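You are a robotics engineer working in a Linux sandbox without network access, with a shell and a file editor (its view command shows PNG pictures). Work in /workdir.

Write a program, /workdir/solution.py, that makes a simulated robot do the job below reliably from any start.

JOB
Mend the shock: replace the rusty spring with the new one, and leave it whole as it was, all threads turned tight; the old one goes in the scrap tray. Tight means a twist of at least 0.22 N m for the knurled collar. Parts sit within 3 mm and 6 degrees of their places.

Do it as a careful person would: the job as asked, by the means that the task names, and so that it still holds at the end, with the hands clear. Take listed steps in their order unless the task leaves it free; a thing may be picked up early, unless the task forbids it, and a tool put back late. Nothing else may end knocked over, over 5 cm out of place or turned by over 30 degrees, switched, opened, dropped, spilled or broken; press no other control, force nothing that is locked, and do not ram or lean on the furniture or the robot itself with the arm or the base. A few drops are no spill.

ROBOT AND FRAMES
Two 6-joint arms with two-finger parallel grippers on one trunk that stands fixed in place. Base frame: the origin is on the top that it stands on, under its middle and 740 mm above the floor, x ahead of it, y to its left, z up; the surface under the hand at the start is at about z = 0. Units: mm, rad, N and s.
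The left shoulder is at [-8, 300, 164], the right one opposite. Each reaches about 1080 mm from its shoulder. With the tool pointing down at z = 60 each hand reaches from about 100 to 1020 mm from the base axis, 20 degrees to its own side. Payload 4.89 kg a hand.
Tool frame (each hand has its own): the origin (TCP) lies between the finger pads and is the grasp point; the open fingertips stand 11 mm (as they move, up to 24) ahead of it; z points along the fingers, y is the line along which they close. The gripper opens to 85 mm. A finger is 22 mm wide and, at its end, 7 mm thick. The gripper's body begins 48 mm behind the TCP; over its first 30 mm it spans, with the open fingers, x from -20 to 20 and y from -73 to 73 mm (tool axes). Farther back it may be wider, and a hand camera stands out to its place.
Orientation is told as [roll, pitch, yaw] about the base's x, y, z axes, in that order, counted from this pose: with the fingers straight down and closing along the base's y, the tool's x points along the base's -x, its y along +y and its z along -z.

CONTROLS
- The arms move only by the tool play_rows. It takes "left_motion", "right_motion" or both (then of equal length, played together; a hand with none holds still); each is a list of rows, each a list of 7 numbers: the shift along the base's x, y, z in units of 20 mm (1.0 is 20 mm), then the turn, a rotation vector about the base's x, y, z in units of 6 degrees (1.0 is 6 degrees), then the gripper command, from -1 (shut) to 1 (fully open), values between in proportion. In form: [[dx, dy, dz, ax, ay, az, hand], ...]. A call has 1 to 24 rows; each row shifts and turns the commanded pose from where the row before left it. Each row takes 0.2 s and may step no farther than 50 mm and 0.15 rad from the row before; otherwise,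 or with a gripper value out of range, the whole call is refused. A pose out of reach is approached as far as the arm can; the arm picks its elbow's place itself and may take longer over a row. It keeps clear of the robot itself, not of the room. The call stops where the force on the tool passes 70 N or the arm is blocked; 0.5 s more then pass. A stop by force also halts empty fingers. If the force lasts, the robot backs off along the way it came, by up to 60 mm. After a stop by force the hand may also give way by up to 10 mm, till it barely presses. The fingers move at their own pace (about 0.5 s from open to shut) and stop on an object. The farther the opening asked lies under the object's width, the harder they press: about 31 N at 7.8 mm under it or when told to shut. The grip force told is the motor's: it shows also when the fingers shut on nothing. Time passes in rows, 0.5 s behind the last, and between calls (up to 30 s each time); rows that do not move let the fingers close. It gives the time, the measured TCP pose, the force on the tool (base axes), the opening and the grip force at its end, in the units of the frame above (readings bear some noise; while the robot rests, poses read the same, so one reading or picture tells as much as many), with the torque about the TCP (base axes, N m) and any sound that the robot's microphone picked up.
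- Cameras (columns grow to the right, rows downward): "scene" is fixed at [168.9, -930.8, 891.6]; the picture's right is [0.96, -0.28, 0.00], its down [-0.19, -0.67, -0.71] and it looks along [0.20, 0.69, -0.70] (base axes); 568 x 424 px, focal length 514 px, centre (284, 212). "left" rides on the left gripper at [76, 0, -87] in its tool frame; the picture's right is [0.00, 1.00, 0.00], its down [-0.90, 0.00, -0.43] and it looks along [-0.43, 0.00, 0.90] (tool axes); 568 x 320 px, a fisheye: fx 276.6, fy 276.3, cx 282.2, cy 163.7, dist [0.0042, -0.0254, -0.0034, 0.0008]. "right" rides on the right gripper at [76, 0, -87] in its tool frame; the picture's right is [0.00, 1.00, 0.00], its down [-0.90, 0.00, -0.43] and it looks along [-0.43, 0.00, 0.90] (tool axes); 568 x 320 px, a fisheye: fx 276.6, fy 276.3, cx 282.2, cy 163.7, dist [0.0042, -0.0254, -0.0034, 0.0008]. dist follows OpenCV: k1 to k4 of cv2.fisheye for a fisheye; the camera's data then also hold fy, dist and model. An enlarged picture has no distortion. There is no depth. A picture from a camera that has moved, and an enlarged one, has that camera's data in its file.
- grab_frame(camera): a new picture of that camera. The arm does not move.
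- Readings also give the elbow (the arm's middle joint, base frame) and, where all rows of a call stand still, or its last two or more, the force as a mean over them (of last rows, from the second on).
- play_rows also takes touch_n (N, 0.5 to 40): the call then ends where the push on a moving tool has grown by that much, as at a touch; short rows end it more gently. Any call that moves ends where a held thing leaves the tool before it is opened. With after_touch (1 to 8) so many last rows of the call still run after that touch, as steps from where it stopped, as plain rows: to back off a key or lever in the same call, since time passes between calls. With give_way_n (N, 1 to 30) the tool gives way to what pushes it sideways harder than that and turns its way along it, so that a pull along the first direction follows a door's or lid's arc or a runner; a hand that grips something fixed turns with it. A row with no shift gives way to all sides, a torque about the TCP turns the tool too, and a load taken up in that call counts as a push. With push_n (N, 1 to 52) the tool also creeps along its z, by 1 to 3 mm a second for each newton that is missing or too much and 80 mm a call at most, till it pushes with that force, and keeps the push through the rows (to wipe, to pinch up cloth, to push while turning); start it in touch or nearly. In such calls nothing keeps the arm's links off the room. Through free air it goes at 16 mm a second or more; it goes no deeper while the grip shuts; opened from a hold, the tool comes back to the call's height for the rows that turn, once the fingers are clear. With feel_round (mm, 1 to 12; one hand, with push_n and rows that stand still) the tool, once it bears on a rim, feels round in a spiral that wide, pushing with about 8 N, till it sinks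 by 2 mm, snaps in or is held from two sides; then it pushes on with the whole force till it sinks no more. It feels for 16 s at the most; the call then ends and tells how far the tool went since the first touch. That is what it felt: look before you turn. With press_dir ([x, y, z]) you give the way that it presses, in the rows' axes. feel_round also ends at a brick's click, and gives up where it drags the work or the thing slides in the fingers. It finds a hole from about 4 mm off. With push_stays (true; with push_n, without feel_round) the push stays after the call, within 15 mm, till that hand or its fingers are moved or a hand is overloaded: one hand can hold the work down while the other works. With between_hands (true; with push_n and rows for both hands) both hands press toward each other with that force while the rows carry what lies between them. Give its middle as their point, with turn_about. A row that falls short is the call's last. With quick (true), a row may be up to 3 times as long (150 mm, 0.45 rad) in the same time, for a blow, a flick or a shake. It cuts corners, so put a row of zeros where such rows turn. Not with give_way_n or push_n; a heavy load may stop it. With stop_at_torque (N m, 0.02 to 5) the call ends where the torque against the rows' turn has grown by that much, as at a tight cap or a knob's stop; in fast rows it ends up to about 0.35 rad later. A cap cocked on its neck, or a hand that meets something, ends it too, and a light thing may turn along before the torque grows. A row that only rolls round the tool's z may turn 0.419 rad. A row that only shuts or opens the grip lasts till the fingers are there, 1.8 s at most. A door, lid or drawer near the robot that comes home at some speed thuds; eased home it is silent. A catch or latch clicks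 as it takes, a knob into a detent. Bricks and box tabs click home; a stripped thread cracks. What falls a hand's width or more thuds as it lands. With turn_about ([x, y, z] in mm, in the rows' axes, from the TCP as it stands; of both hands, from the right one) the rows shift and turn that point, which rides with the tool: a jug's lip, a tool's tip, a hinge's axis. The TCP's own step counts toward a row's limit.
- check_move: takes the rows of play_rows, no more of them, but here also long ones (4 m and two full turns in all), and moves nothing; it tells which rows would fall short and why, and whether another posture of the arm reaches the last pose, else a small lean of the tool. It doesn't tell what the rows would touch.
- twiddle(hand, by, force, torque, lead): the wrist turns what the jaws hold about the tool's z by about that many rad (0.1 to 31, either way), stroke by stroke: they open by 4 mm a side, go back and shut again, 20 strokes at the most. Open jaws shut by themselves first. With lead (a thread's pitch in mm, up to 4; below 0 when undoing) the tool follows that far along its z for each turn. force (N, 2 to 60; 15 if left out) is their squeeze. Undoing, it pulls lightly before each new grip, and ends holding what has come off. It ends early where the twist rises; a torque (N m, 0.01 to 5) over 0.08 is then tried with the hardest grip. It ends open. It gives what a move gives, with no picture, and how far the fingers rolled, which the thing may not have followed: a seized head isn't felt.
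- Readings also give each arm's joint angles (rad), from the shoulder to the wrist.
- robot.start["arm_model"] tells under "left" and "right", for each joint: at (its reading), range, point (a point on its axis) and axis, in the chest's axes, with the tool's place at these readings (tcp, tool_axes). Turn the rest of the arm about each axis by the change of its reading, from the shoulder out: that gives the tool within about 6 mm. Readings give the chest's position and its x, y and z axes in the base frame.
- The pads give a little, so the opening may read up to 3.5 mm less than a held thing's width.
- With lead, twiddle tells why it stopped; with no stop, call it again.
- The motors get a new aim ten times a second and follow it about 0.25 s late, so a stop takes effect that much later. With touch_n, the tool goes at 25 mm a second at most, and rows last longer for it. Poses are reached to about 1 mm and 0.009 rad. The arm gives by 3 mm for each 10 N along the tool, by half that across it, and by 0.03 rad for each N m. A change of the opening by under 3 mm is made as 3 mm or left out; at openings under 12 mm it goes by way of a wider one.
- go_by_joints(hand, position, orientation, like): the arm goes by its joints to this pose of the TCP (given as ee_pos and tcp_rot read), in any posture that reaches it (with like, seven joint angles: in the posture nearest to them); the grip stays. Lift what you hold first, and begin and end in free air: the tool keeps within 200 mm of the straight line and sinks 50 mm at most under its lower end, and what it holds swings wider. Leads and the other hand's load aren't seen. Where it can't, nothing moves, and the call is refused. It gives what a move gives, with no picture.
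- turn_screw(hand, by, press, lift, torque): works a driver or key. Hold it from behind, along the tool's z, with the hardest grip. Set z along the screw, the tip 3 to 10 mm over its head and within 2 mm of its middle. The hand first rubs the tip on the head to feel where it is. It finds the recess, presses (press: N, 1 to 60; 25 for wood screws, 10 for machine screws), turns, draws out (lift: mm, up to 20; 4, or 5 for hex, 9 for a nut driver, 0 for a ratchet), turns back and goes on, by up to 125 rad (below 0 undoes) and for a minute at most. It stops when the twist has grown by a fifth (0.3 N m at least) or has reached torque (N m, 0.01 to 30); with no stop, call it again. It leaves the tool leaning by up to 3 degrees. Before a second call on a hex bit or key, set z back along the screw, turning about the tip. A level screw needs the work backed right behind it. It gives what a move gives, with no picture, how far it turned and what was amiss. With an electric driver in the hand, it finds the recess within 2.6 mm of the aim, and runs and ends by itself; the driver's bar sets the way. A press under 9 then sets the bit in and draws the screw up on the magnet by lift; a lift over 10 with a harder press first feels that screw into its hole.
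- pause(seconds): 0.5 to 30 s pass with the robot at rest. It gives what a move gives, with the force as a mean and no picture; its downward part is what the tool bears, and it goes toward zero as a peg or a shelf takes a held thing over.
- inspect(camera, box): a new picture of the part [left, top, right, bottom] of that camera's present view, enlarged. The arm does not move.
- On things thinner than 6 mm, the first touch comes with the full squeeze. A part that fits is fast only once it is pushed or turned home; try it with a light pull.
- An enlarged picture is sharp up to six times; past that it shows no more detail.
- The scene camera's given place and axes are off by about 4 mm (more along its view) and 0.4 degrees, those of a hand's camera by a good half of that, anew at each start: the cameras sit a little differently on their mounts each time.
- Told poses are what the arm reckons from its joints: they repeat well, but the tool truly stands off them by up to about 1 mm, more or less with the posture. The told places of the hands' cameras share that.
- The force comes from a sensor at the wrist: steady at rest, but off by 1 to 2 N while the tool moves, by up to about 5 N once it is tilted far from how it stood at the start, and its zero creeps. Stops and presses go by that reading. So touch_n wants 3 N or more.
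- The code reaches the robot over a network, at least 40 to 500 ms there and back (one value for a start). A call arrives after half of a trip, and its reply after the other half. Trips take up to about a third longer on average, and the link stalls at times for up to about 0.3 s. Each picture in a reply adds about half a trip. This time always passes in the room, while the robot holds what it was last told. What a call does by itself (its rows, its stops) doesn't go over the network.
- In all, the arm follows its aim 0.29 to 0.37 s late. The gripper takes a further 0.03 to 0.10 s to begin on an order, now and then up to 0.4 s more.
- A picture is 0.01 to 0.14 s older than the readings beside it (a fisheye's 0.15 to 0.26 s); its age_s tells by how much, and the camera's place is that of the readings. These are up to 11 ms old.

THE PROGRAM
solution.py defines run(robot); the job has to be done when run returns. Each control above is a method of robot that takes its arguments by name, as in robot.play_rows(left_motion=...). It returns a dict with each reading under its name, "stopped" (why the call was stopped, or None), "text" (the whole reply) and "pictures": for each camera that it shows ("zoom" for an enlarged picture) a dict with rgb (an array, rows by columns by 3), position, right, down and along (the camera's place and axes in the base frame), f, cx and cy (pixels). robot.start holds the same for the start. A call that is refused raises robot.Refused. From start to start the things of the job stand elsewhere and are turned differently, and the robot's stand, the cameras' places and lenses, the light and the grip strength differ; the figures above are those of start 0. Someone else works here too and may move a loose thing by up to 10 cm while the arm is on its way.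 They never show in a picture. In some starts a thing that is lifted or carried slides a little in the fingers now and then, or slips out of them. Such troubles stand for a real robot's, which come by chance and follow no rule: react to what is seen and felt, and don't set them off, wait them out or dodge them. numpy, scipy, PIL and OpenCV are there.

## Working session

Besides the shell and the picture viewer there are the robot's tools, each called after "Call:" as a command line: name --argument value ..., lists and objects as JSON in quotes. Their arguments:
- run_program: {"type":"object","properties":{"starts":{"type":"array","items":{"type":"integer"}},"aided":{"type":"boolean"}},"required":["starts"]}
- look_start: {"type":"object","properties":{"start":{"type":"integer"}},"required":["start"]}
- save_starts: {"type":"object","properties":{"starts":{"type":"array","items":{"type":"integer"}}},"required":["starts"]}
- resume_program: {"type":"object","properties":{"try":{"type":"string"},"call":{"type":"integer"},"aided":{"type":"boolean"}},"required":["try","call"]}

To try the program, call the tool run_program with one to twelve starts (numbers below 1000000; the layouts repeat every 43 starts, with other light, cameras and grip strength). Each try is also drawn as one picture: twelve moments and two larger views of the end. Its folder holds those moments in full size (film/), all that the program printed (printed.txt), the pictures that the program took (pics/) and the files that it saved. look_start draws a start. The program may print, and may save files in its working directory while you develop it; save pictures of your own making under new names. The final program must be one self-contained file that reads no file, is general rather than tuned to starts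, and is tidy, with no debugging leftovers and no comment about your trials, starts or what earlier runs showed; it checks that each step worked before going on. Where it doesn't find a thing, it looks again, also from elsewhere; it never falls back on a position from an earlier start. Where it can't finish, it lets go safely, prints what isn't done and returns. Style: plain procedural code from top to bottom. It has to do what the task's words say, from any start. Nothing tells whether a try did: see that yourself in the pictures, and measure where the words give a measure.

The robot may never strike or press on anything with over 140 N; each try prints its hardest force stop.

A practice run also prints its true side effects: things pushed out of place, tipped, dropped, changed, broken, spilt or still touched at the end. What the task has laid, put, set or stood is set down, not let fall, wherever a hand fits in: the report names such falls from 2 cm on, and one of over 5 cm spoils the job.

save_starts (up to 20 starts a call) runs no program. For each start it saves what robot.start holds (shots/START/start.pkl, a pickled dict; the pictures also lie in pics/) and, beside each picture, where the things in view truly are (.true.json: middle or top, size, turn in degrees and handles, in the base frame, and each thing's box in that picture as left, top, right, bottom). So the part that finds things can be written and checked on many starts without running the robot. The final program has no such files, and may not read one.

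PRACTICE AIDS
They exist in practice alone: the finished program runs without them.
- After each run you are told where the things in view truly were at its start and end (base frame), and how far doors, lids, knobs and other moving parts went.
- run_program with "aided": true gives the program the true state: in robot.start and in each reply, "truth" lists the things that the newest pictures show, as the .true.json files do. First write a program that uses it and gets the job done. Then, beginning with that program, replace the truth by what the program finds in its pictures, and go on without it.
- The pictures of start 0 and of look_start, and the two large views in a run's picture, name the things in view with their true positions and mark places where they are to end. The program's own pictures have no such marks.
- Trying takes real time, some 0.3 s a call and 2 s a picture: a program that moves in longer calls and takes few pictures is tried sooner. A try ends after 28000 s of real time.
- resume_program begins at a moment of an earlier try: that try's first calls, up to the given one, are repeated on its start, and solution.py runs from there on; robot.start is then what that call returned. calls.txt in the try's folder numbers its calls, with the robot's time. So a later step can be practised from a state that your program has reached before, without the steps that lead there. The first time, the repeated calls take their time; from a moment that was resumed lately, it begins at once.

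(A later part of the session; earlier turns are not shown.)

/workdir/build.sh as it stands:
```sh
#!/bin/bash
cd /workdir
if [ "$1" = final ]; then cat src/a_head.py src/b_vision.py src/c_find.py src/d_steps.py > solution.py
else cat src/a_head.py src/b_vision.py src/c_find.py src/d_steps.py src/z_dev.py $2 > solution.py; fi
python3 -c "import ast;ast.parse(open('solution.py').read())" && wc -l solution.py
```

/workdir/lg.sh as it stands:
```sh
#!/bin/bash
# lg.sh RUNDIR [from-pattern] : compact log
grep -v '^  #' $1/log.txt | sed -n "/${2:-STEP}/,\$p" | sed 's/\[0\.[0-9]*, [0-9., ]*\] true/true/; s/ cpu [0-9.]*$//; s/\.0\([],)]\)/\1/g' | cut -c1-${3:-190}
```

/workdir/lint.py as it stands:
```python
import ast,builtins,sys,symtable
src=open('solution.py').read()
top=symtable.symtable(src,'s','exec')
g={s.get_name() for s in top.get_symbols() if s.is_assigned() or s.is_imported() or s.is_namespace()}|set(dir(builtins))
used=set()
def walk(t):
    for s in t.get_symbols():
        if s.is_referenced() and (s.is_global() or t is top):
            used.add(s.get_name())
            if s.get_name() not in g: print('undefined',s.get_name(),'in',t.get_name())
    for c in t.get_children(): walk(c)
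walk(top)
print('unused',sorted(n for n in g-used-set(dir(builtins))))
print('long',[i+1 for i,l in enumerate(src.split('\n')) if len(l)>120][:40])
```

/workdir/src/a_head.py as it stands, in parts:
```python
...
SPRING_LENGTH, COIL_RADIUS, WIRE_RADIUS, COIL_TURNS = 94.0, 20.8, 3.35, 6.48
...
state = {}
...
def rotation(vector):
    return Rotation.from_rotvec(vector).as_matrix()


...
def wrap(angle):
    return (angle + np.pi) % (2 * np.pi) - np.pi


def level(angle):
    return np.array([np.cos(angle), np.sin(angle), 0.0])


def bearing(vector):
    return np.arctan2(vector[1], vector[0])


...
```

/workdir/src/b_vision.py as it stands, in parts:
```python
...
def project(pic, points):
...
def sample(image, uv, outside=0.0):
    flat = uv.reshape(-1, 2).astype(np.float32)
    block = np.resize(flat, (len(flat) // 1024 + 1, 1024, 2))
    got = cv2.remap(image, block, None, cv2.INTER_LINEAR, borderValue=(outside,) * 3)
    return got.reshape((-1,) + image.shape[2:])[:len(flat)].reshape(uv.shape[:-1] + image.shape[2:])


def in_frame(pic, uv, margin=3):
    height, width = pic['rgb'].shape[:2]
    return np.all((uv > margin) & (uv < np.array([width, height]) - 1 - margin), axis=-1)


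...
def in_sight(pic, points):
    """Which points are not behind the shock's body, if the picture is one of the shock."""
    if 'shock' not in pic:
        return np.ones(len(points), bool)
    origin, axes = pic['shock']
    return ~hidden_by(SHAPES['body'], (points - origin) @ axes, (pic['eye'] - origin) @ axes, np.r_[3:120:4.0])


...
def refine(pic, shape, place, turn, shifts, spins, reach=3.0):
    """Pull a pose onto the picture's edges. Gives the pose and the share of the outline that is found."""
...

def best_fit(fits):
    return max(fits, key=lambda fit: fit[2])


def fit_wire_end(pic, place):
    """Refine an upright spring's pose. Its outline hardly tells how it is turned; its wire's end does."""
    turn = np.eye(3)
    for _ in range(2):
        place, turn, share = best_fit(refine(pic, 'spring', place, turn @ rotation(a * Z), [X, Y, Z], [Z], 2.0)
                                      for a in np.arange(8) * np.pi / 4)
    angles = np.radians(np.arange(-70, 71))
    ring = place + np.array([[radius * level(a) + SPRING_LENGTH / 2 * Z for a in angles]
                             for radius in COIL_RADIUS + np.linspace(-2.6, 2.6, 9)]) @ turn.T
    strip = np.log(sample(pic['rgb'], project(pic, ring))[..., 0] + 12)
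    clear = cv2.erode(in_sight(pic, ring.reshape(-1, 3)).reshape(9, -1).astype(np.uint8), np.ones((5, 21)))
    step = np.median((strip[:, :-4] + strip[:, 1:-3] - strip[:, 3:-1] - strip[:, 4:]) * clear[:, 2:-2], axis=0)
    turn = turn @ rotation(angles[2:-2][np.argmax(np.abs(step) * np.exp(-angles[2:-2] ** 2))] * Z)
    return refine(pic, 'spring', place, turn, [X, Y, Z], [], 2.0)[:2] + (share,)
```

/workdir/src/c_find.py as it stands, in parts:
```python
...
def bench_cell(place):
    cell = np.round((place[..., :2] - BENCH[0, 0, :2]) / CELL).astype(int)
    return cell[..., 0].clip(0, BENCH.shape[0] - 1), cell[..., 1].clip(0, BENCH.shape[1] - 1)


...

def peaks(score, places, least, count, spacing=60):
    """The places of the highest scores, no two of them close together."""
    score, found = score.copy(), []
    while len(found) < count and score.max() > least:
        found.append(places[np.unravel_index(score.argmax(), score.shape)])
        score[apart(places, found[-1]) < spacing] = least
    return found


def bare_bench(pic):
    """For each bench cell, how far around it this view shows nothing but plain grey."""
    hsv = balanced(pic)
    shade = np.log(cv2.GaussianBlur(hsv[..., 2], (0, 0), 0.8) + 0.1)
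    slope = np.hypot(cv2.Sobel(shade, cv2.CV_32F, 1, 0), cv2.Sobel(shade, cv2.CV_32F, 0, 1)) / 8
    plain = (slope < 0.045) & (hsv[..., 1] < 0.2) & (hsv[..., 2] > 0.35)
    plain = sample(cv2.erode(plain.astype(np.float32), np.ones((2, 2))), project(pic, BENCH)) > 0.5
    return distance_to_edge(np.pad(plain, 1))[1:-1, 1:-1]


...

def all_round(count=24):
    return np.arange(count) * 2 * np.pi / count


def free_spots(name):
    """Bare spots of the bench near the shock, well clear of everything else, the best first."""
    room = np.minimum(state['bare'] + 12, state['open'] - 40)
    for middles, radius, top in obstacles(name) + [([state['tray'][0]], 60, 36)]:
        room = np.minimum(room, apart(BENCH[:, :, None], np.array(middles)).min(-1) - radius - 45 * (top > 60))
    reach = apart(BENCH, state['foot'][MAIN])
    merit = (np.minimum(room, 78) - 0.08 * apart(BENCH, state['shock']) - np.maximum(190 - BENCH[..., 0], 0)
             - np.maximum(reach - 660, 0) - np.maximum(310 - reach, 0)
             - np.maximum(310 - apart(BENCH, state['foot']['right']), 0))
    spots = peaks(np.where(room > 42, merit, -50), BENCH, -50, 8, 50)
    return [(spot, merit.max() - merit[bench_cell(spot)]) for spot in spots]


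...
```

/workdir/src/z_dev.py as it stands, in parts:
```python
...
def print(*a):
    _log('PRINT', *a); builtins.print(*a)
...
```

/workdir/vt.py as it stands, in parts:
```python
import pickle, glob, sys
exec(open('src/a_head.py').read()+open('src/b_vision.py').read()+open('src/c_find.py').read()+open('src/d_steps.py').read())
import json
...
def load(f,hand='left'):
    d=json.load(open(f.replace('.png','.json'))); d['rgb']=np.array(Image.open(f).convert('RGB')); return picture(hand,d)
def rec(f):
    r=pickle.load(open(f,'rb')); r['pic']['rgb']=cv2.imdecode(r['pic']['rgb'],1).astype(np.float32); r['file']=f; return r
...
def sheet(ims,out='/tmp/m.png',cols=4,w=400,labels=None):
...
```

```bash
cd /workdir && python3 - <<'EOF'
s=open('src/b_vision.py').read()
i=s.index("def fit_wire_end(pic, place):")
s=s[:i]+'''def fit_wire_end(pic, place):
    """Refine an upright spring's pose. Its outline hardly tells how it is turned; the step at its wire's end does."""
    fit = best_fit(refine(pic, 'spring', place, rotation(a * Z), [X, Y, Z], [Z], 2.0) for a in all_round(8))
    ways = np.array([level(a) for a in np.radians(np.arange(-2, 362))])
    ring = fit[0] + SPRING_LENGTH / 2 * Z + (COIL_RADIUS + np.linspace(-2.6, 2.6, 9))[:, None, None] * ways
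    strip = np.log(sample(pic['rgb'], project(pic, ring))[..., 0] + 12)
    clear = cv2.erode(in_sight(pic, ring.reshape(-1, 3)).reshape(9, -1).astype(np.uint8), np.ones((5, 21)))
    step = np.abs(np.median((strip[:, :-4] + strip[:, 1:-3] - strip[:, 3:-1] - strip[:, 4:]) * clear[:, 2:-2], axis=0))
    ends = [(fit, 0.0)] + [(refine(pic, 'spring', fit[0], rotation(bearing(way) * Z), [X, Y, Z], []),
                            step[(ways[2:-2] @ way).argmax()]) for way in peaks(step, ways[2:-2], 0, 4, 0.3)]
    return max(ends, key=lambda end: end[0][2] + 0.4 * min(end[1], 0.5))[0]
'''
open('src/b_vision.py','w').write(s)
# move all_round and peaks to the head
c=open('src/c_find.py').read()
a=c.index("def all_round(count=24):"); b=c.index("def free_spots(name):")
ar=c[a:b]; c=c[:a]+c[b:]
a=c.index("def peaks("); b=c.index("def bare_bench(")
pk=c[a:b]; c=c[:a]+c[b:]
open('src/c_find.py','w').write(c)
h=open('src/a_head.py').read()
h=h.replace("def bearing(vector):",ar+"def bearing(vector):")
open('src/a_head.py','w').write(h)
s=open('src/b_vision.py').read()
s=s.replace("def best_fit(fits):",pk+"def best_fit(fits):")
open('src/b_vision.py','w').write(s)
EOF
cat > /tmp/t4.py <<'EOF'
exec(open('vt.py').read())
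E=[]
for f in sorted(glob.glob('runs/02[012]*/view_*.pkl')):
    r=rec(f)
    name=r['locals'].get('name','')
    if r['caller'] in('look_on_shock','look_for') and 'spring' in name:
        pic=r['pic']; state.update(r['state'])
        tr=[t for t in (r['truth'] or []) if t['name']==name]
        if not tr or tr[0]['tilt']>3 and tr[0]['tilt']<177: continue
        c=np.array(tr[0]['centre'],float)
        if not in_frame(pic,project(pic,c),50): continue
        if r['caller']=='look_on_shock': pic['shock'] = state['shock'], rotation(state['shock yaw'] * Z)
        p,t,s=fit_wire_end(pic,c+[1,-1,0])
        e=np.degrees(wrap(bearing(t[:,0])-np.radians(tr[0]['yaw']+180))); E.append(e)
        if abs(e)>6: print(f[5:],r['caller'],name,round(e),(p-c).round(1),round(s,2))
print(len(E),np.median(E),np.median(np.abs(E)))
EOF
python3 /tmp/t4.py
```

```text
021_start1/view_0030.pkl look_for new spring 90 [-0.8  2.   5.9] 0.68
021_start26/view_0366.pkl look_for rusty spring -180 [ 0.6 -1.   0. ] 0.69
021_start26/view_0394.pkl look_for rusty spring -179 [-0.4 -0.2  0.5] 0.69
021_start26/view_0399.pkl look_for rusty spring 179 [-0.3 -0.6  0.4] 0.73
022_start0/view_0202.pkl look_on_shock new spring -176 [-1.2 -1.4 -1.1] 0.84
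022_start27/view_0207.pkl look_on_shock new spring 22 [0.2 0.3 1.5] 0.87
256 0.0 0.9999999999999887
```

```bash
cd /workdir && ./build.sh && python3 lint.py
```

```text
1588 solution.py
unused []
long [1525, 1526, 1527, 1531, 1551, 1552, 1554, 1558, 1568, 1570, 1575, 1581]
```

Call:
run_program --starts '[1,4,6,8,21,26,35,37,39]' --aided true

```text
start 1: the program ran to its end; ended at 667 s after 378 calls; force stops 0; side effects: none; picture: runs/023_start1/film.png
truly, at the start (base frame, mm): new spring middle [270.0, -98.0, 48.0], turned 18.0 degrees; nylon washer middle [350.0, -150.0, 155.0], turned -90.0 degrees; knurled collar middle [350.0, -150.0, 166.0], turned -90.0 degrees; eye bush middle [350.0, -139.0, 195.0], turned 90.0 degrees; eye bush middle [350.0, -161.0, 195.0], turned 90.0 degrees; rusty spring middle [350.0, -150.0, 104.0], turned -90.0 degrees; shock scrap top [430.0, 130.0, 4.0], turned -90.0 degrees; scrap tray middle [430.0, 130.0, 18.0], turned -90.0 degrees
truly, at the end (base frame, mm): new spring middle [350.0, -149.0, 104.0], turned -88.0 degrees; nylon washer middle [350.0, -150.0, 155.0], turned -90.0 degrees; knurled collar middle [350.0, -150.0, 166.0], turned -171.0 degrees; eye bush middle [350.0, -139.0, 195.0], turned 0.0 degrees; eye bush middle [350.0, -161.0, 195.0], turned 0.0 degrees; rusty spring middle [433.0, 129.0, 52.0], turned -105.0 degrees; shock scrap top [430.0, 130.0, 4.0], turned -90.0 degrees
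The shock is mended and the rusty spring is in the scrap tray.

start 4: the program ran to its end; ended at 656 s after 375 calls; force stops 0; side effects: none; picture: runs/023_start4/film.png
truly, at the start (base frame, mm): new spring middle [305.0, -290.0, 48.0], turned 93.0 degrees; nylon washer middle [350.0, -50.0, 155.0], turned -90.0 degrees; knurled collar middle [350.0, -50.0, 166.0], turned -90.0 degrees; eye bush middle [350.0, -39.0, 195.0], turned 90.0 degrees; eye bush middle [350.0, -61.0, 195.0], turned 90.0 degrees; rusty spring middle [350.0, -50.0, 104.0], turned -90.0 degrees; shock scrap top [430.0, 230.0, 4.0], turned -90.0 degrees
truly, at the end (base frame, mm): new spring middle [350.0, -50.0, 104.0], turned -89.0 degrees; nylon washer middle [350.0, -50.0, 155.0], turned -71.0 degrees; knurled collar middle [350.0, -50.0, 166.0], turned -153.0 degrees; eye bush middle [350.0, -39.0, 195.0], turned 0.0 degrees; eye bush middle [350.0, -61.0, 195.0], turned 0.0 degrees; rusty spring middle [432.0, 230.0, 52.0], turned -105.0 degrees; shock scrap top [430.0, 230.0, 4.0], turned -90.0 degrees
The shock is mended and the rusty spring is in the scrap tray.

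start 6: the program ran to its end; ended at 845 s after 420 calls; force stops 0; side effects: none; picture: runs/023_start6/film.png
truly, at the start (base frame, mm): new spring middle [270.0, 112.0, 48.0], turned 41.0 degrees; nylon washer middle [350.0, 150.0, 155.0], turned -90.0 degrees; knurled collar middle [350.0, 150.0, 166.0], turned -90.0 degrees; eye bush middle [350.0, 161.0, 195.0], turned 90.0 degrees; eye bush middle [350.0, 139.0, 195.0], turned 90.0 degrees; rusty spring middle [350.0, 150.0, 104.0], turned -90.0 degrees; shock scrap top [430.0, 430.0, 4.0], turned -90.0 degrees; leaflet middle [641.0, -83.0, 133.0], turned -74.0 degrees
truly, at the end (base frame, mm): new spring middle [350.0, 150.0, 104.0], turned -91.0 degrees; nylon washer middle [350.0, 150.0, 155.0], turned -90.0 degrees; knurled collar middle [350.0, 150.0, 166.0], turned -174.0 degrees; eye bush middle [350.0, 161.0, 195.0], turned 0.0 degrees; eye bush middle [350.0, 139.0, 195.0], turned 180.0 degrees; rusty spring middle [431.0, 429.0, 52.0], turned -75.0 degrees; shock scrap top [430.0, 430.0, 4.0], turned -90.0 degrees
Trying to screw the collar tight: the collar is no longer where it was.
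The shock is mended and the rusty spring is in the scrap tray.

start 8: the program ran to its end; ended at 847 s after 480 calls; force stops 0; side effects: none; picture: runs/023_start8/film.png
truly, at the start (base frame, mm): new spring middle [438.0, -147.0, 48.0], turned -139.0 degrees; nylon washer middle [350.0, -150.0, 155.0], turned -90.0 degrees; knurled collar middle [350.0, -150.0, 166.0], turned -90.0 degrees; eye bush middle [350.0, -139.0, 195.0], turned 90.0 degrees; eye bush middle [350.0, -161.0, 195.0], turned 90.0 degrees; rusty spring middle [350.0, -150.0, 104.0], turned -90.0 degrees; shock scrap top [430.0, 130.0, 4.0], turned -90.0 degrees; scrap tray middle [430.0, 130.0, 18.0], turned -90.0 degrees; leaflet middle [731.0, -289.0, 133.0], turned -97.0 degrees
truly, at the end (base frame, mm): new spring middle [351.0, -150.0, 104.0], turned -93.0 degrees; nylon washer middle [350.0, -150.0, 155.0], turned -18.0 degrees; knurled collar middle [350.0, -150.0, 166.0], turned 176.0 degrees; eye bush middle [350.0, -139.0, 195.0], turned 180.0 degrees; eye bush middle [350.0, -161.0, 195.0], turned 180.0 degrees; rusty spring middle [432.0, 131.0, 52.0], turned -105.0 degrees; shock scrap top [430.0, 130.0, 4.0], turned -90.0 degrees
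Trying to fit the washer: the fingers missed the washer.
Trying to fit the washer: the left hand fell short of its aim.
The shock is mended and the rusty spring is in the scrap tray.

start 21: the program ran to its end; ended at 622 s after 382 calls; force stops 0; side effects: none; picture: runs/023_start21/film.png
truly, at the start (base frame, mm): new spring middle [359.0, -64.0, 48.0], turned 94.0 degrees; nylon washer middle [350.0, -150.0, 155.0], turned -90.0 degrees; knurled collar middle [350.0, -150.0, 166.0], turned -90.0 degrees; eye bush middle [350.0, -139.0, 195.0], turned 90.0 degrees; eye bush middle [350.0, -161.0, 195.0], turned 90.0 degrees; rusty spring middle [350.0, -150.0, 104.0], turned -90.0 degrees; shock scrap top [430.0, 130.0, 4.0], turned -90.0 degrees; leaflet middle [620.0, -391.0, 133.0], turned -85.0 degrees; scrap tray middle [430.0, 130.0, 18.0], turned -90.0 degrees
truly, at the end (base frame, mm): new spring middle [351.0, -150.0, 104.0], turned -91.0 degrees; nylon washer middle [350.0, -150.0, 155.0], turned -90.0 degrees; knurled collar middle [350.0, -150.0, 166.0], turned 175.0 degrees; eye bush middle [350.0, -139.0, 195.0], turned 180.0 degrees; eye bush middle [350.0, -161.0, 195.0], turned 0.0 degrees; rusty spring middle [431.0, 131.0, 52.0], turned -105.0 degrees; shock scrap top [430.0, 130.0, 4.0], turned -90.0 degrees
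The shock is mended and the rusty spring is in the scrap tray.

start 26: the program ran to its end; ended at 719 s after 379 calls; force stops 0; side effects: none; picture: runs/023_start26/film.png
truly, at the start (base frame, mm): new spring middle [395.0, 282.0, 48.0], turned -175.0 degrees; nylon washer middle [350.0, 150.0, 155.0], turned -90.0 degrees; knurled collar middle [350.0, 150.0, 166.0], turned -90.0 degrees; eye bush middle [350.0, 161.0, 195.0], turned 90.0 degrees; eye bush middle [350.0, 139.0, 195.0], turned 90.0 degrees; rusty spring middle [350.0, 150.0, 104.0], turned -90.0 degrees; shock scrap top [430.0, 430.0, 4.0], turned -90.0 degrees; scrap tray middle [430.0, 430.0, 18.0], turned -90.0 degrees
truly, at the end (base frame, mm): new spring middle [349.0, 150.0, 104.0], turned -90.0 degrees; nylon washer middle [350.0, 149.0, 155.0], turned -90.0 degrees; knurled collar middle [350.0, 150.0, 166.0], turned -163.0 degrees; eye bush middle [350.0, 161.0, 195.0], turned 0.0 degrees; eye bush middle [350.0, 139.0, 195.0], turned 0.0 degrees; rusty spring middle [433.0, 430.0, 52.0], turned -75.0 degrees; shock scrap top [430.0, 430.0, 4.0], turned -90.0 degrees
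The shock is mended and the rusty spring is in the scrap tray.

start 35: the program ran to its end; ended at 744 s after 387 calls; force stops 0; side effects: none; picture: runs/023_start35/film.png
truly, at the start (base frame, mm): new spring middle [224.0, -89.0, 48.0], turned -130.0 degrees; nylon washer middle [250.0, 50.0, 155.0], turned -90.0 degrees; knurled collar middle [250.0, 50.0, 166.0], turned -90.0 degrees; eye bush middle [250.0, 61.0, 195.0], turned 90.0 degrees; eye bush middle [250.0, 39.0, 195.0], turned 90.0 degrees; rusty spring middle [250.0, 50.0, 104.0], turned -90.0 degrees; shock scrap top [330.0, 330.0, 4.0], turned -90.0 degrees; leaflet middle [471.0, -103.0, 133.0], turned -91.0 degrees; scrap tray middle [330.0, 330.0, 18.0], turned -90.0 degrees
truly, at the end (base frame, mm): new spring middle [250.0, 50.0, 104.0], turned -90.0 degrees; nylon washer middle [250.0, 50.0, 155.0], turned -89.0 degrees; knurled collar middle [250.0, 50.0, 166.0], turned 176.0 degrees; eye bush middle [250.0, 61.0, 195.0], turned 0.0 degrees; eye bush middle [250.0, 39.0, 195.0], turned 180.0 degrees; rusty spring middle [332.0, 330.0, 52.0], turned -75.0 degrees; shock scrap top [330.0, 330.0, 4.0], turned -90.0 degrees; scrap tray middle [330.0, 330.0, 18.0], turned -90.0 degrees
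The shock is mended and the rusty spring is in the scrap tray.

start 37: the program ran to its end; ended at 725 s after 381 calls; force stops 0; side effects: none; picture: runs/023_start37/film.png
truly, at the start (base frame, mm): new spring middle [368.0, -14.0, 48.0], turned 25.0 degrees; nylon washer middle [350.0, -150.0, 155.0], turned -90.0 degrees; knurled collar middle [350.0, -150.0, 166.0], turned -90.0 degrees; eye bush middle [350.0, -139.0, 195.0], turned 90.0 degrees; eye bush middle [350.0, -161.0, 195.0], turned 90.0 degrees; rusty spring middle [350.0, -150.0, 104.0], turned -90.0 degrees; shock scrap top [430.0, 130.0, 4.0], turned -90.0 degrees; leaflet middle [628.0, -400.0, 133.0], turned -74.0 degrees; scrap tray middle [430.0, 130.0, 18.0], turned -90.0 degrees
truly, at the end (base frame, mm): new spring middle [350.0, -150.0, 104.0], turned -88.0 degrees; nylon washer middle [350.0, -150.0, 155.0], turned -90.0 degrees; knurled collar middle [350.0, -150.0, 166.0], turned -155.0 degrees; eye bush middle [350.0, -139.0, 195.0], turned 0.0 degrees; eye bush middle [350.0, -161.0, 195.0], turned 180.0 degrees; rusty spring middle [431.0, 129.0, 52.0], turned -104.0 degrees; shock scrap top [430.0, 130.0, 4.0], turned -90.0 degrees
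The shock is mended and the rusty spring is in the scrap tray.

start 39: the program ran to its end; ended at 798 s after 380 calls; force stops 0; side effects: none; picture: runs/023_start39/film.png
truly, at the start (base frame, mm): new spring middle [237.0, -274.0, 48.0], turned 170.0 degrees; nylon washer middle [250.0, 50.0, 155.0], turned -90.0 degrees; knurled collar middle [250.0, 50.0, 166.0], turned -90.0 degrees; eye bush middle [250.0, 61.0, 195.0], turned 90.0 degrees; eye bush middle [250.0, 39.0, 195.0], turned 90.0 degrees; rusty spring middle [250.0, 50.0, 104.0], turned -90.0 degrees; shock scrap top [330.0, 330.0, 4.0], turned -90.0 degrees; leaflet middle [486.0, -224.0, 133.0], turned -110.0 degrees; scrap tray middle [330.0, 330.0, 18.0], turned -90.0 degrees
truly, at the end (base frame, mm): new spring middle [250.0, 50.0, 104.0], turned -93.0 degrees; nylon washer middle [250.0, 50.0, 155.0], turned -90.0 degrees; knurled collar middle [250.0, 50.0, 166.0], turned -173.0 degrees; eye bush middle [250.0, 61.0, 195.0], turned 180.0 degrees; eye bush middle [250.0, 39.0, 195.0], turned 180.0 degrees; rusty spring middle [333.0, 328.0, 52.0], turned -75.0 degrees; shock scrap top [330.0, 330.0, 4.0], turned -90.0 degrees; scrap tray middle [330.0, 330.0, 18.0], turned -90.0 degrees
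The shock is mended and the rusty spring is in the scrap tray.
```

```bash
cd /workdir && grep -il crack runs/02[23]*/log.txt; for d in runs/023*; do echo $d; grep -B3 -h 'twist at the wrist' $d/log.txt | cut -c1-330 | tail -4; done
```

```text
runs/023_start1
  #294 532.7 l [349.8, -149.7, 183.5] [-0.005, 0.002, 0.126] F [-0.1, 0.2, -0.4] Tz -0.01 w 64.1 0.1 
  #295 533.7 l [349.4, -149.2, 183.7] [-0.005, 0.002, 0.128] F [0.0, 0.3, -0.3] Tz -0.01 w 64.1 0.1 
  #296 534.7 l [350.1, -148.7, 183.6] [0.0, -0.007, 0.117] F [-0.1, 0.6, -0.1] Tz -0.01 w 64.1 0.0 
  #297 547.5 l [350.1, -150.1, 184.1] [-0.002, -0.005, -0.023] F [0.3, 0.4, -0.3] Tz -0.01 w 75.6 0.0 fingers rolled: 0.0 | strokes: 2 | stopped: the twist at the wrist rose to the torque asked for
runs/023_start21
  #297 497.4 l [349.5, -150.1, 183.4] [0.002, 0.002, 0.553] F [0.5, -0.3, 0.7] Tz -0.01 w 64.8 0.1 
  #298 498.4 l [349.4, -150.0, 183.3] [0.002, 0.002, 0.115] F [0.6, -0.2, 0.7] Tz 0.01 w 64.8 0.0 
  #299 499.3 l [350.8, -149.9, 183.0] [0.002, 0.002, 0.119] F [0.3, -0.7, 0.6] Tz 0.01 w 64.8 0.0 
  #300 511.9 l [350.4, -149.6, 183.5] [0.002, 0.003, -0.049] F [0.4, -0.7, 1.0] Tz -0.01 w 74.4 0.1 fingers rolled: 0.14 | strokes: 2 | stopped: the twist at the wrist rose to the torque asked for
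runs/023_start26
  #297 576.8 l [349.4, 148.9, 184.1] [0.0, -0.005, 0.607] F [-0.6, -0.8, 0.0] Tz 0.01 w 63.6 0.1 
  #298 577.9 l [350.5, 148.5, 182.8] [-0.002, 0.003, 0.599] F [-0.3, -0.7, 0.0] Tz 0.02 w 63.6 0.1 
  #299 579.0 l [350.5, 148.5, 183.9] [-0.002, 0.003, 0.59] F [-1.1, -0.5, 0.1] Tz 0.01 w 63.6 0.0 
  #300 592.7 l [349.4, 149.4, 184.4] [0.005, 0.006, 0.323] F [-0.9, -0.4, -0.4] Tz 0.0 w 73.6 0.1 fingers rolled: 0.122 | strokes: 2 | stopped: the twist at the wrist rose to the torque asked for
runs/023_start35
  #300 589.3 l [250.6, 50.0, 183.7] [0.002, 0.004, 0.103] F [0.1, 0.2, 0.6] Tz -0.01 w 63.6 0.1 
  #301 590.4 l [250.6, 50.0, 183.7] [0.002, 0.003, 0.241] F [-0.2, 0.5, 0.3] Tz -0.01 w 63.6 0.1 
  #302 591.6 l [250.6, 50.0, 183.7] [0.002, 0.004, 0.239] F [-0.5, 0.5, 0.4] Tz 0.01 w 63.6 0.1 
  #303 604.9 l [250.0, 49.7, 184.6] [0.0, -0.002, -0.051] F [0.2, 0.3, 0.8] Tz -0.01 w 73.4 0.0 fingers rolled: 0.14 | strokes: 2 | stopped: the twist at the wrist rose to the torque asked for
runs/023_start37
  #296 577.6 l [350.2, -149.7, 183.9] [0.0, 0.003, 0.126] F [-0.6, 0.8, 0.1] Tz 0.0 w 63.6 0.1 
  #297 578.8 l [349.3, -149.4, 183.9] [0.0, 0.003, 0.127] F [-0.6, 0.8, 0.0] Tz 0.0 w 63.6 0.0 
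  #298 579.9 l [349.2, -149.4, 183.8] [0.007, -0.002, 0.119] F [-0.9, 0.8, -0.2] Tz 0.0 w 63.6 0.2 
  #299 593.3 l [349.0, -150.1, 184.5] [0.005, -0.003, -0.159] F [-0.8, 0.6, -0.3] Tz 0.02 w 74.8 0.1 fingers rolled: 0.0 | strokes: 2 | stopped: the twist at the wrist rose to the torque asked for
runs/023_start39
  #295 633.1 l [249.3, 49.7, 184.1] [0.0, 0.003, 0.728] F [0.3, 0.1, -1.2] Tz -0.01 w 64.0 0.0 
  #296 634.5 l [249.2, 49.7, 184.0] [-0.002, 0.004, 0.236] F [0.6, 0.1, -1.4] Tz -0.01 w 64.0 0.0 
  #297 635.8 l [250.8, 49.3, 184.0] [0.0, 0.003, 0.239] F [0.0, 0.0, -1.4] Tz -0.02 w 64.0 0.1 
  #298 649.1 l [250.2, 50.3, 183.8] [0.0, 0.002, 0.011] F [0.1, 1.0, -0.9] Tz -0.02 w 74.8 0.0 fingers rolled: 0.105 | strokes: 2 | stopped: the twist at the wrist rose to the torque asked for
runs/023_start4
  #293 526.0 l [349.9, -50.1, 183.9] [-0.002, 0.0, 0.248] F [0.2, 0.0, 0.4] Tz -0.02 w 63.6 0.1 
  #294 527.0 l [349.9, -50.1, 183.9] [-0.002, 0.0, 0.239] F [0.1, 0.2, 0.6] Tz -0.02 w 63.6 0.1 
  #295 528.0 l [349.2, -50.8, 184.0] [0.0, 0.0, 0.23] F [0.2, 0.2, -0.1] Tz -0.02 w 63.6 0.0 
  #296 541.9 l [349.1, -50.0, 184.4] [0.004, 0.0, -0.132] F [-0.4, 0.1, 0.0] Tz -0.01 w 74.8 0.2 fingers rolled: 0.122 | strokes: 2 | stopped: the twist at the wrist rose to the torque asked for
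runs/023_start6
  #334 684.7 l [350.5, 150.6, 184.4] [-0.005, -0.005, 1.009] F [0.5, 0.1, 0.5] Tz 0.01 w 64.0 0.0 
  #335 686.2 l [350.4, 150.7, 184.2] [-0.005, -0.005, 0.599] F [1.2, 0.4, 1.4] Tz 0.0 w 64.0 0.0 
  #336 687.5 l [349.2, 149.8, 184.4] [0.002, 0.0, 0.602] F [1.3, 0.1, 0.4] Tz 0.01 w 64.0 0.0 
  #337 702.0 l [349.6, 149.9, 185.1] [0.005, 0.0, 0.147] F [0.9, 0.2, 0.7] Tz -0.01 w 74.8 0.1 fingers rolled: 0.367 | strokes: 2 | stopped: the twist at the wrist rose to the torque asked for
runs/023_start8
  #398 717.8 l [351.4, -149.3, 184.4] [0.0, 0.002, 0.55] F [1.9, 0.1, 1.2] Tz 0.02 w 63.6 0.0 
  #399 719.0 l [351.4, -149.3, 184.4] [0.0, 0.002, 0.12] F [1.6, 0.2, 1.9] Tz 0.01 w 63.6 0.0 
  #400 720.0 l [350.7, -148.6, 183.6] [0.0, 0.002, 0.122] F [1.7, 0.4, 1.4] Tz 0.01 w 63.6 0.1 
  #401 733.3 l [350.4, -149.3, 184.2] [-0.002, 0.004, -0.032] F [0.8, 0.6, 1.5] Tz 0.02 w 74.7 0.2 fingers rolled: 0.14 | strokes: 2 | stopped: the twist at the wrist rose to the torque asked for
```

```bash
cd /workdir && ./lg.sh runs/023_start8 'STEP fit the washer' 210 | sed '/STEP screw/q'
```

```text
STEP fit the washer call 205 t 360.3
* clearest washer left [536.7, -19.8, 125] yaw 0 pitch 0.00 crowd 0 from look_for
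* fit_resting look_for washer [536.4, -18.8, 4.3] ax [0, 0, 1] ph 0 0.98 [0.98] true [([536, -21, 5], -105, 0)]
* clearest washer left [536.4, -18.8, 23.3] yaw -15 pitch 0.00 crowd 0 from take_from_bench
* precheck [-0.3, 0, 0] [0.99]
PRINT Trying to fit the washer: the fingers missed the washer.
* clearest washer left [536.4, -18.8, 125] yaw 0 pitch 0.00 crowd 0 from look_for
* fit_resting look_for washer [536.4, -37.8, 25] ax [0.977, 0.211, 0] ph 12 0.03 true [([483, -93, 5], -108, 0)]
* fit_resting patch_guesses washer [482.2, -90.1, 4.3] ax [0, 0, 1] ph 0 0.83 [0.83] true [([483, -93, 5], -108, 0)]
* fit_resting patch_guesses washer [496.4, 99.2, 0] ax [0, 0, 1] ph 0 0.00 true [([483, -93, 5], -108, 0)]
* fit_resting patch_guesses washer [496.4, 79.2, 0] ax [0, 0, 1] ph 0 0.00 true [([483, -93, 5], -108, 0)]
* fit_resting patch_guesses washer [400.4, -119.1, 25] ax [-0.97, 0.242, 0] ph 165 0.23 true [([483, -93, 5], -108, 0)]
* fit_resting patch_guesses washer [454.9, 46.6, 25] ax [-0.029, 1, 0] ph 91 0.29 true [([483, -93, 5], -108, 0)]
* fit_resting patch_guesses washer [437.9, 48.6, 24.3] ax [0.081, 0.997, 0.003] ph 104 0.32 true [([483, -93, 5], -108, 0)]
* fit_resting patch_guesses washer [678.1, -72.9, 25] ax [0.19, 0.982, 0] ph 79 0.84 true [([483, -93, 5], -108, 0)]
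* fit_resting patch_guesses washer [418.7, 50.7, 25] ax [0.274, 0.962, 0] ph 74 0.28 true [([483, -93, 5], -108, 0)]
* fit_resting patch_guesses washer [474.4, 57.2, 0] ax [0, 0, 1] ph 0 0.00 true [([483, -93, 5], -108, 0)]
* fit_resting patch_guesses washer [498.3, 62.3, 25] ax [-0.971, 0.239, 0] ph 166 0.18 true [([483, -93, 5], -108, 0)]
* patch_guesses washer patch [536.4, -18.8, 0] -> [[678.1, -72.9, 25], [482.2, -90.1, 4.3]]
* clearest washer left [629.5, -44.8, 110.7] yaw -30 pitch -0.50 crowd 0 from look_for
* fit_resting look_for washer [674.5, -73.3, 24.1] ax [0.379, 0.918, -0.12] ph -110 0.79 true [([483, -93, 5], -108, 0)]
* clearest washer left [626, -45.2, 110.7] yaw -30 pitch -0.50 crowd 0 from look_for
* fit_resting look_for washer [676.6, -69.7, 25] ax [0.264, 0.964, 0] ph 74 0.38 true [([483, -93, 5], -108, 0)]
* fit_resting patch_guesses washer [659.1, -119.4, 25] ax [-0.954, 0.3, 0] ph 162 0.58 true [([483, -93, 5], -108, 0)]
* fit_resting patch_guesses washer [656.4, -143.5, 23.3] ax [0.992, -0.124, 0.012] ph -5 0.62 true [([483, -93, 5], -108, 0)]
* fit_resting patch_guesses washer [661.4, -101.8, 25] ax [0.992, -0.124, 0] ph -7 0.66 true [([483, -93, 5], -108, 0)]
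* fit_resting patch_guesses washer [647.4, -173.7, 25] ax [1, 0.005, 0] ph 0 0.43 true [([483, -93, 5], -108, 0)]
* fit_resting patch_guesses washer [729.7, -170, 25] ax [-0.96, 0.28, 0] ph 163 0.36 true [([483, -93, 5], -108, 0)]
* fit_resting patch_guesses washer [774.3, -113.7, 25] ax [-0.971, 0.239, 0] ph 166 0.24 true [([483, -93, 5], -108, 0)]
* fit_resting patch_guesses washer [765.5, -140.2, 25] ax [-0.955, 0.298, 0] ph 162 0.24 true [([483, -93, 5], -108, 0)]
* fit_resting patch_guesses washer [677.8, -185.6, 32.9] ax [0.298, 0.954, -0.032] ph -107 0.55 true [([483, -93, 5], -108, 0)]
* fit_resting patch_guesses washer [697.9, -72, 32.4] ax [-0.092, 0.993, 0.077] ph 96 0.69 true [([483, -93, 5], -108, 0)]
* fit_resting patch_guesses washer [663.5, -77.2, 25] ax [0.996, 0.084, 0] ph 4 0.29 true [([483, -93, 5], -108, 0)]
* patch_guesses washer patch [674.5, -73.3, 0] -> [[697.9, -72, 32.4], [661.4, -101.8, 25], [656.4, -143.5, 23.3], [659.1, -119.4, 25], [677.8, -185.6, 32.9]]
* clearest washer left [649.4, -44, 110.7] yaw -30 pitch -0.50 crowd 0 from look_for
* fit_resting look_for washer [694.6, -80.2, 25] ax [0.589, 0.808, 0] ph 53 0.30 true [([483, -93, 5], -108, 0)]
* clearest washer left [612.8, -73.8, 110.7] yaw -30 pitch -0.50 crowd 0 from look_for
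* fit_resting look_for washer [658.3, -99.5, 25] ax [-0.958, 0.288, 0] ph 163 0.26 true [([483, -93, 5], -108, 0)]
* clearest washer left [607.8, -115.5, 110.7] yaw -30 pitch -0.50 crowd 1 from look_for
* fit_resting look_for washer [661, -149.6, 25] ax [-0.832, 0.554, 0] ph 146 0.32 true [([483, -93, 5], -108, 0)]
* clearest washer left [610.5, -91.3, 110.7] yaw -30 pitch -0.50 crowd 0 from look_for
* fit_resting look_for washer [663.1, -128.2, 25] ax [-0.929, 0.371, 0] ph 158 0.28 true [([483, -93, 5], -108, 0)]
* clearest washer left [581.5, -129.9, 211.6] yaw -30 pitch -0.50 crowd 0 from look_for
* fit_resting look_for washer [670.5, -185.2, 25.1] ax [0.363, 0.928, -0.084] ph -110 0.61 true [([483, -93, 5], -108, 0)]
* clearest washer left [559.2, -185.2, 211.6] yaw -180 pitch 0.50 crowd 0 from look_for
* fit_resting look_for washer [670, -173.8, 25] ax [0.089, 0.996, 0] ph 84 0.56 true [([483, -93, 5], -108, 0)]
* clearest washer left [614.3, -77.5, 211.6] yaw -240 pitch 0.50 crowd 5 from look_for
PRINT Trying to fit the washer: the left hand fell short of its aim.
* clearest washer left [626, -45.2, 110.7] yaw -30 pitch -0.50 crowd 0 from look_for
* fit_resting look_for washer [677.6, -74.2, 23.8] ax [0.368, 0.923, -0.11] ph -109 0.61 true [([483, -93, 5], -108, 0)]
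* clearest washer left [677.6, -18.1, 110.7] yaw -90 pitch -0.50 crowd 7 from look_for
* fit_resting look_for washer [671.2, -79.9, 25] ax [0.977, 0.213, 0] ph 12 0.29 true [([483, -93, 5], -108, 0)]
* fit_resting patch_guesses washer [654.2, -142.9, 27.6] ax [0.991, -0.124, 0.046] ph -5 0.65 true [([483, -93, 5], -108, 0)]
* fit_resting patch_guesses washer [651.9, -161.2, 25.3] ax [-0.991, 0.123, -0.047] ph -7 0.58 true [([483, -93, 5], -108, 0)]
* fit_resting patch_guesses washer [657.9, -108.2, 25] ax [-0.991, 0.132, 0] ph 172 0.44 true [([483, -93, 5], -108, 0)]
* fit_resting patch_guesses washer [648.8, -187.6, 23.8] ax [-0.992, 0.12, -0.05] ph -6 0.53 true [([483, -93, 5], -108, 0)]
* fit_resting patch_guesses washer [691.6, -77.2, 25] ax [0.43, 0.903, 0] ph 64 0.42 true [([483, -93, 5], -108, 0)]
* fit_resting patch_guesses washer [661.2, -88.3, 26.2] ax [-0.991, 0.121, -0.053] ph -6 0.54 true [([483, -93, 5], -108, 0)]
* fit_resting patch_guesses washer [674.1, -123, 25] ax [0.966, 0.26, 0] ph 15 0.51 true [([483, -93, 5], -108, 0)]
* fit_resting patch_guesses washer [716.6, -75.2, 25] ax [0.21, 0.978, 0] ph 77 0.20 true [([483, -93, 5], -108, 0)]
* fit_resting patch_guesses washer [672.2, -103.8, 27.6] ax [-0.916, 0.393, -0.076] ph -23 0.35 true [([483, -93, 5], -108, 0)]
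* fit_resting patch_guesses washer [795.5, -181.2, 25] ax [0.875, 0.484, 0] ph 28 0.27 true [([483, -93, 5], -108, 0)]
* patch_guesses washer patch [674.5, -73.3, 0] -> [[654.2, -142.9, 27.6], [651.9, -161.2, 25.3], [661.2, -88.3, 26.2], [648.8, -187.6, 23.8], [674.1, -123, 25]]
* clearest washer left [605.6, -114.9, 110.7] yaw -30 pitch -0.50 crowd 0 from look_for
* fit_resting look_for washer [661.5, -148.4, 25] ax [-0.873, 0.488, 0] ph 150 0.34 true [([483, -93, 5], -108, 0)]
* clearest washer left [595.9, -161.2, 110.7] yaw 0 pitch -0.50 crowd 0 from look_for
* fit_resting look_for washer [660.1, -173.4, 28.2] ax [0.14, 0.99, -0.017] ph -98 0.60 true [([483, -93, 5], -108, 0)]
* clearest washer left [604, -173.4, 110.7] yaw 0 pitch -0.50 crowd 1 from look_for
* fit_resting look_for washer [664.5, -173.6, 25] ax [0.083, 0.997, 0] ph 85 0.59 true [([483, -93, 5], -108, 0)]
* clearest washer left [608.9, -77.2, 211.6] yaw -59 pitch -0.50 crowd 2 from look_for
* fit_resting look_for washer [664.1, -184.6, 25.6] ax [0.655, 0.707, -0.266] ph -134 0.53 true [([483, -93, 5], -108, 0)]
* clearest washer left [552.8, -184.6, 211.6] yaw -180 pitch 0.50 crowd 0 from look_for
* fit_resting look_for washer [668.8, -181.2, 25.2] ax [0.035, 0.998, 0.044] ph 88 0.55 true [([483, -93, 5], -108, 0)]
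* clearest washer left [612.6, -60.2, 110.7] yaw -30 pitch -0.50 crowd 0 from look_for
* fit_resting look_for washer [659.6, -90.4, 25] ax [-0.945, 0.328, 0] ph 160 0.30 true [([483, -93, 5], -108, 0)]
* clearest washer left [592.7, -187.6, 110.7] yaw 0 pitch -0.50 crowd 1 from look_for
* fit_resting look_for washer [648.5, -200.3, 25] ax [0.978, 0.209, 0] ph 12 0.21 true [([483, -93, 5], -108, 0)]
* clearest washer left [625.5, -94.9, 110.7] yaw -30 pitch -0.50 crowd 0 from look_for
* fit_resting look_for washer [670.9, -132.4, 25] ax [-0.917, 0.399, 0] ph 156 0.28 true [([483, -93, 5], -108, 0)]
* fit_resting patch_guesses washer [638.6, -265.5, 25] ax [0.968, 0.252, 0] ph 14 0.41 true [([483, -93, 5], -108, 0)]
* fit_resting patch_guesses washer [666, -252.1, 25] ax [0.976, 0.218, 0] ph 12 0.34 true [([483, -93, 5], -108, 0)]
* fit_resting patch_guesses washer [628.8, -359.6, 25] ax [1, 0.017, 0] ph 0 0.39 true [([483, -93, 5], -108, 0)]
* fit_resting patch_guesses washer [626.5, -377, 25] ax [1, 0.018, 0] ph 1 0.38 true [([483, -93, 5], -108, 0)]
* fit_resting patch_guesses washer [641.5, -242.6, 27.2] ax [-0.984, 0.174, -0.035] ph -10 0.39 true [([483, -93, 5], -108, 0)]
* fit_resting patch_guesses washer [627, -322.2, 25] ax [0.977, 0.215, 0] ph 12 0.35 true [([483, -93, 5], -108, 0)]
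* fit_resting patch_guesses washer [688.7, -381.2, 25] ax [0.953, 0.302, 0] ph 17 0.26 true [([483, -93, 5], -108, 0)]
* fit_resting patch_guesses washer [643.7, -213.2, 33.4] ax [-0.986, 0.145, -0.088] ph -8 0.45 true [([483, -93, 5], -108, 0)]
* fit_resting patch_guesses washer [650.7, -141.2, 25.2] ax [-0.977, 0.16, -0.14] ph -10 0.43 true [([483, -93, 5], -108, 0)]
* fit_resting patch_guesses washer [653.5, -287, 25] ax [0.963, 0.27, 0] ph 15 0.34 true [([483, -93, 5], -108, 0)]
* patch_guesses washer patch [674.5, -243.3, 0] -> []
* fit_resting patch_guesses washer [482.2, -89.4, 4.3] ax [0, 0, 1] ph 0 0.79 true [([483, -93, 5], -108, 0)]
* fit_resting patch_guesses washer [450, 53.1, 25] ax [-0.003, 1, 0] ph 90 0.31 true [([483, -93, 5], -108, 0)]
* fit_resting patch_guesses washer [409.9, 52.5, 25] ax [0.236, 0.972, 0] ph 76 0.25 true [([483, -93, 5], -108, 0)]
* fit_resting patch_guesses washer [428.3, 51.6, 25] ax [0.024, 1, 0] ph 88 0.25 true [([483, -93, 5], -108, 0)]
* fit_resting patch_guesses washer [392.4, 51.2, 24.3] ax [0.017, 0.999, 0.043] ph 89 0.35 true [([483, -93, 5], -108, 0)]
* fit_resting patch_guesses washer [471.4, 52.2, 25] ax [-0.032, 0.999, 0] ph 91 0.29 true [([483, -93, 5], -108, 0)]
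* fit_resting patch_guesses washer [499.2, 51.1, 25] ax [1, 0.007, 0] ph 0 0.54 true [([483, -93, 5], -108, 0)]
* fit_resting patch_guesses washer [397.8, -168.7, 25] ax [-0.96, 0.28, 0] ph 163 0.25 true [([483, -93, 5], -108, 0)]
* fit_resting patch_guesses washer [401.2, -136.9, 25] ax [1, 0.002, 0] ph 0 0.20 true [([483, -93, 5], -108, 0)]
* fit_resting patch_guesses washer [397.6, -116.5, 28.6] ax [0.986, -0.014, -0.164] ph 176 0.46 true [([483, -93, 5], -108, 0)]
* patch_guesses washer patch [504.5, -73.3, 0] -> [[482.2, -89.4, 4.3], [499.2, 51.1, 25]]
* clearest washer left [482.2, -89.4, 125] yaw -90 pitch 0.00 crowd 0 from look_for
* fit_resting look_for washer [483, -91, 4.3] ax [0, 0, 1] ph 0 0.97 [0.97] true [([483, -93, 5], -108, 0)]
* clearest washer left [483, -91, 125] yaw -90 pitch 0.00 crowd 0 from look_for
* fit_resting look_for washer [483, -91, 4.3] ax [0, 0, 1] ph 0 0.97 [0.97] true [([483, -93, 5], -108, 0)]
* clearest washer left [483, -91, 23.3] yaw -90 pitch 0.00 crowd 0 from take_from_bench
* precheck [-0.3, -0.2, 0] [0.98]
* check_hold washer inhand [-1.5, 0, 20.6] ax [0.019, 0.002, -1] ph 90 world [351.3, -148.2, 219.6] [0.9] true [([350, -149, 221], -18, 0)]
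* look_on_shock washer [349.8, -147.9, 155.8] ax [0, 0, 1] ph 0 [0.85] true [([350, -150, 156], -18, 0)]
STEP screw the collar tight call 334 t 592.1
```

```bash
cd /workdir && cat > /tmp/t5.py <<'EOF'
exec(open('vt.py').read())
ims=[];labs=[]
for f in sorted(glob.glob('runs/023_start8/view_*.pkl')):
    n=int(f[-8:-4])
    if 205<n<260:
        r=rec(f); ims.append(r['pic']['rgb']); labs.append(f[-8:-4]+' '+r['caller'])
sheet(ims[:12],cols=4,w=380,labels=labs)
m=pickle.load(open('runs/023_start8/maps.pkl','rb'))
for p in [(678,-73),(661,-101),(656,-143),(482,-90),(697,-72),(640,-70)]:
    c=bench_cell(np.array(p,float)); print(p,m['open'][c],m['bare'][c])
EOF
python3 /tmp/t5.py; grep -B8 'fell short' runs/023_start8/log.txt | cut -c1-330
```

```text
(678, -73) 0.0 0.0
(661, -101) 0.0 0.0
(656, -143) 0.0 0.0
(482, -90) 178.30078 35.1504
(697, -72) 0.0 0.0
(640, -70) 30.362799 16.7876
  #253 446.5 l [559.9, -181.5, 347.6] [-0.003, 0.421, -2.946] F [0.1, -0.9, 0.6] Tz 0.04 w 85.1 0.1 
  #254 447.7 l [557.0, -185.7, 347.6] [-0.002, 0.503, 3.141] F [0.0, -1.1, 0.6] Tz 0.07 w 85.1 0.0 
  #255 449.7 l [557.9, -186.1, 214.3] [0.0, 0.503, -3.142] F [0.1, -0.6, 1.5] Tz 0.06 w 85.1 0.1 
  #256 inspect left
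* fit_resting look_for washer [670.0, -173.8, 25.0] ax [0.089, 0.996, 0.0] ph 84 0.56 [0.15, 0.16, 0.37, 0.47, 0.56, 0.56] true [([483.0, -93.0, 5.0], -108.0, 0)] cpu 0.1
* clearest washer left [614.3, -77.5, 211.6] yaw -240 pitch 0.50 crowd 5 from look_for cpu 0.1
  #257 451.7 l [557.8, -186.1, 347.8] [0.0, 0.503, -3.142] F [0.2, -0.6, 0.6] Tz 0.02 w 85.1 0.0 
  #258 454.3 l [569.0, -164.3, 347.4] [0.009, 0.494, -2.107] F [0.7, -0.9, 0.7] Tz 0.09 w 85.1 0.1 left hand out of reach, approached as far as the arm can: row 8 (row 8: joint 3 at its end (1 is at the shoulder); short by 2.0 mm and 0.07 rad)
PRINT Trying to fit the washer: the left hand fell short of its aim.
```

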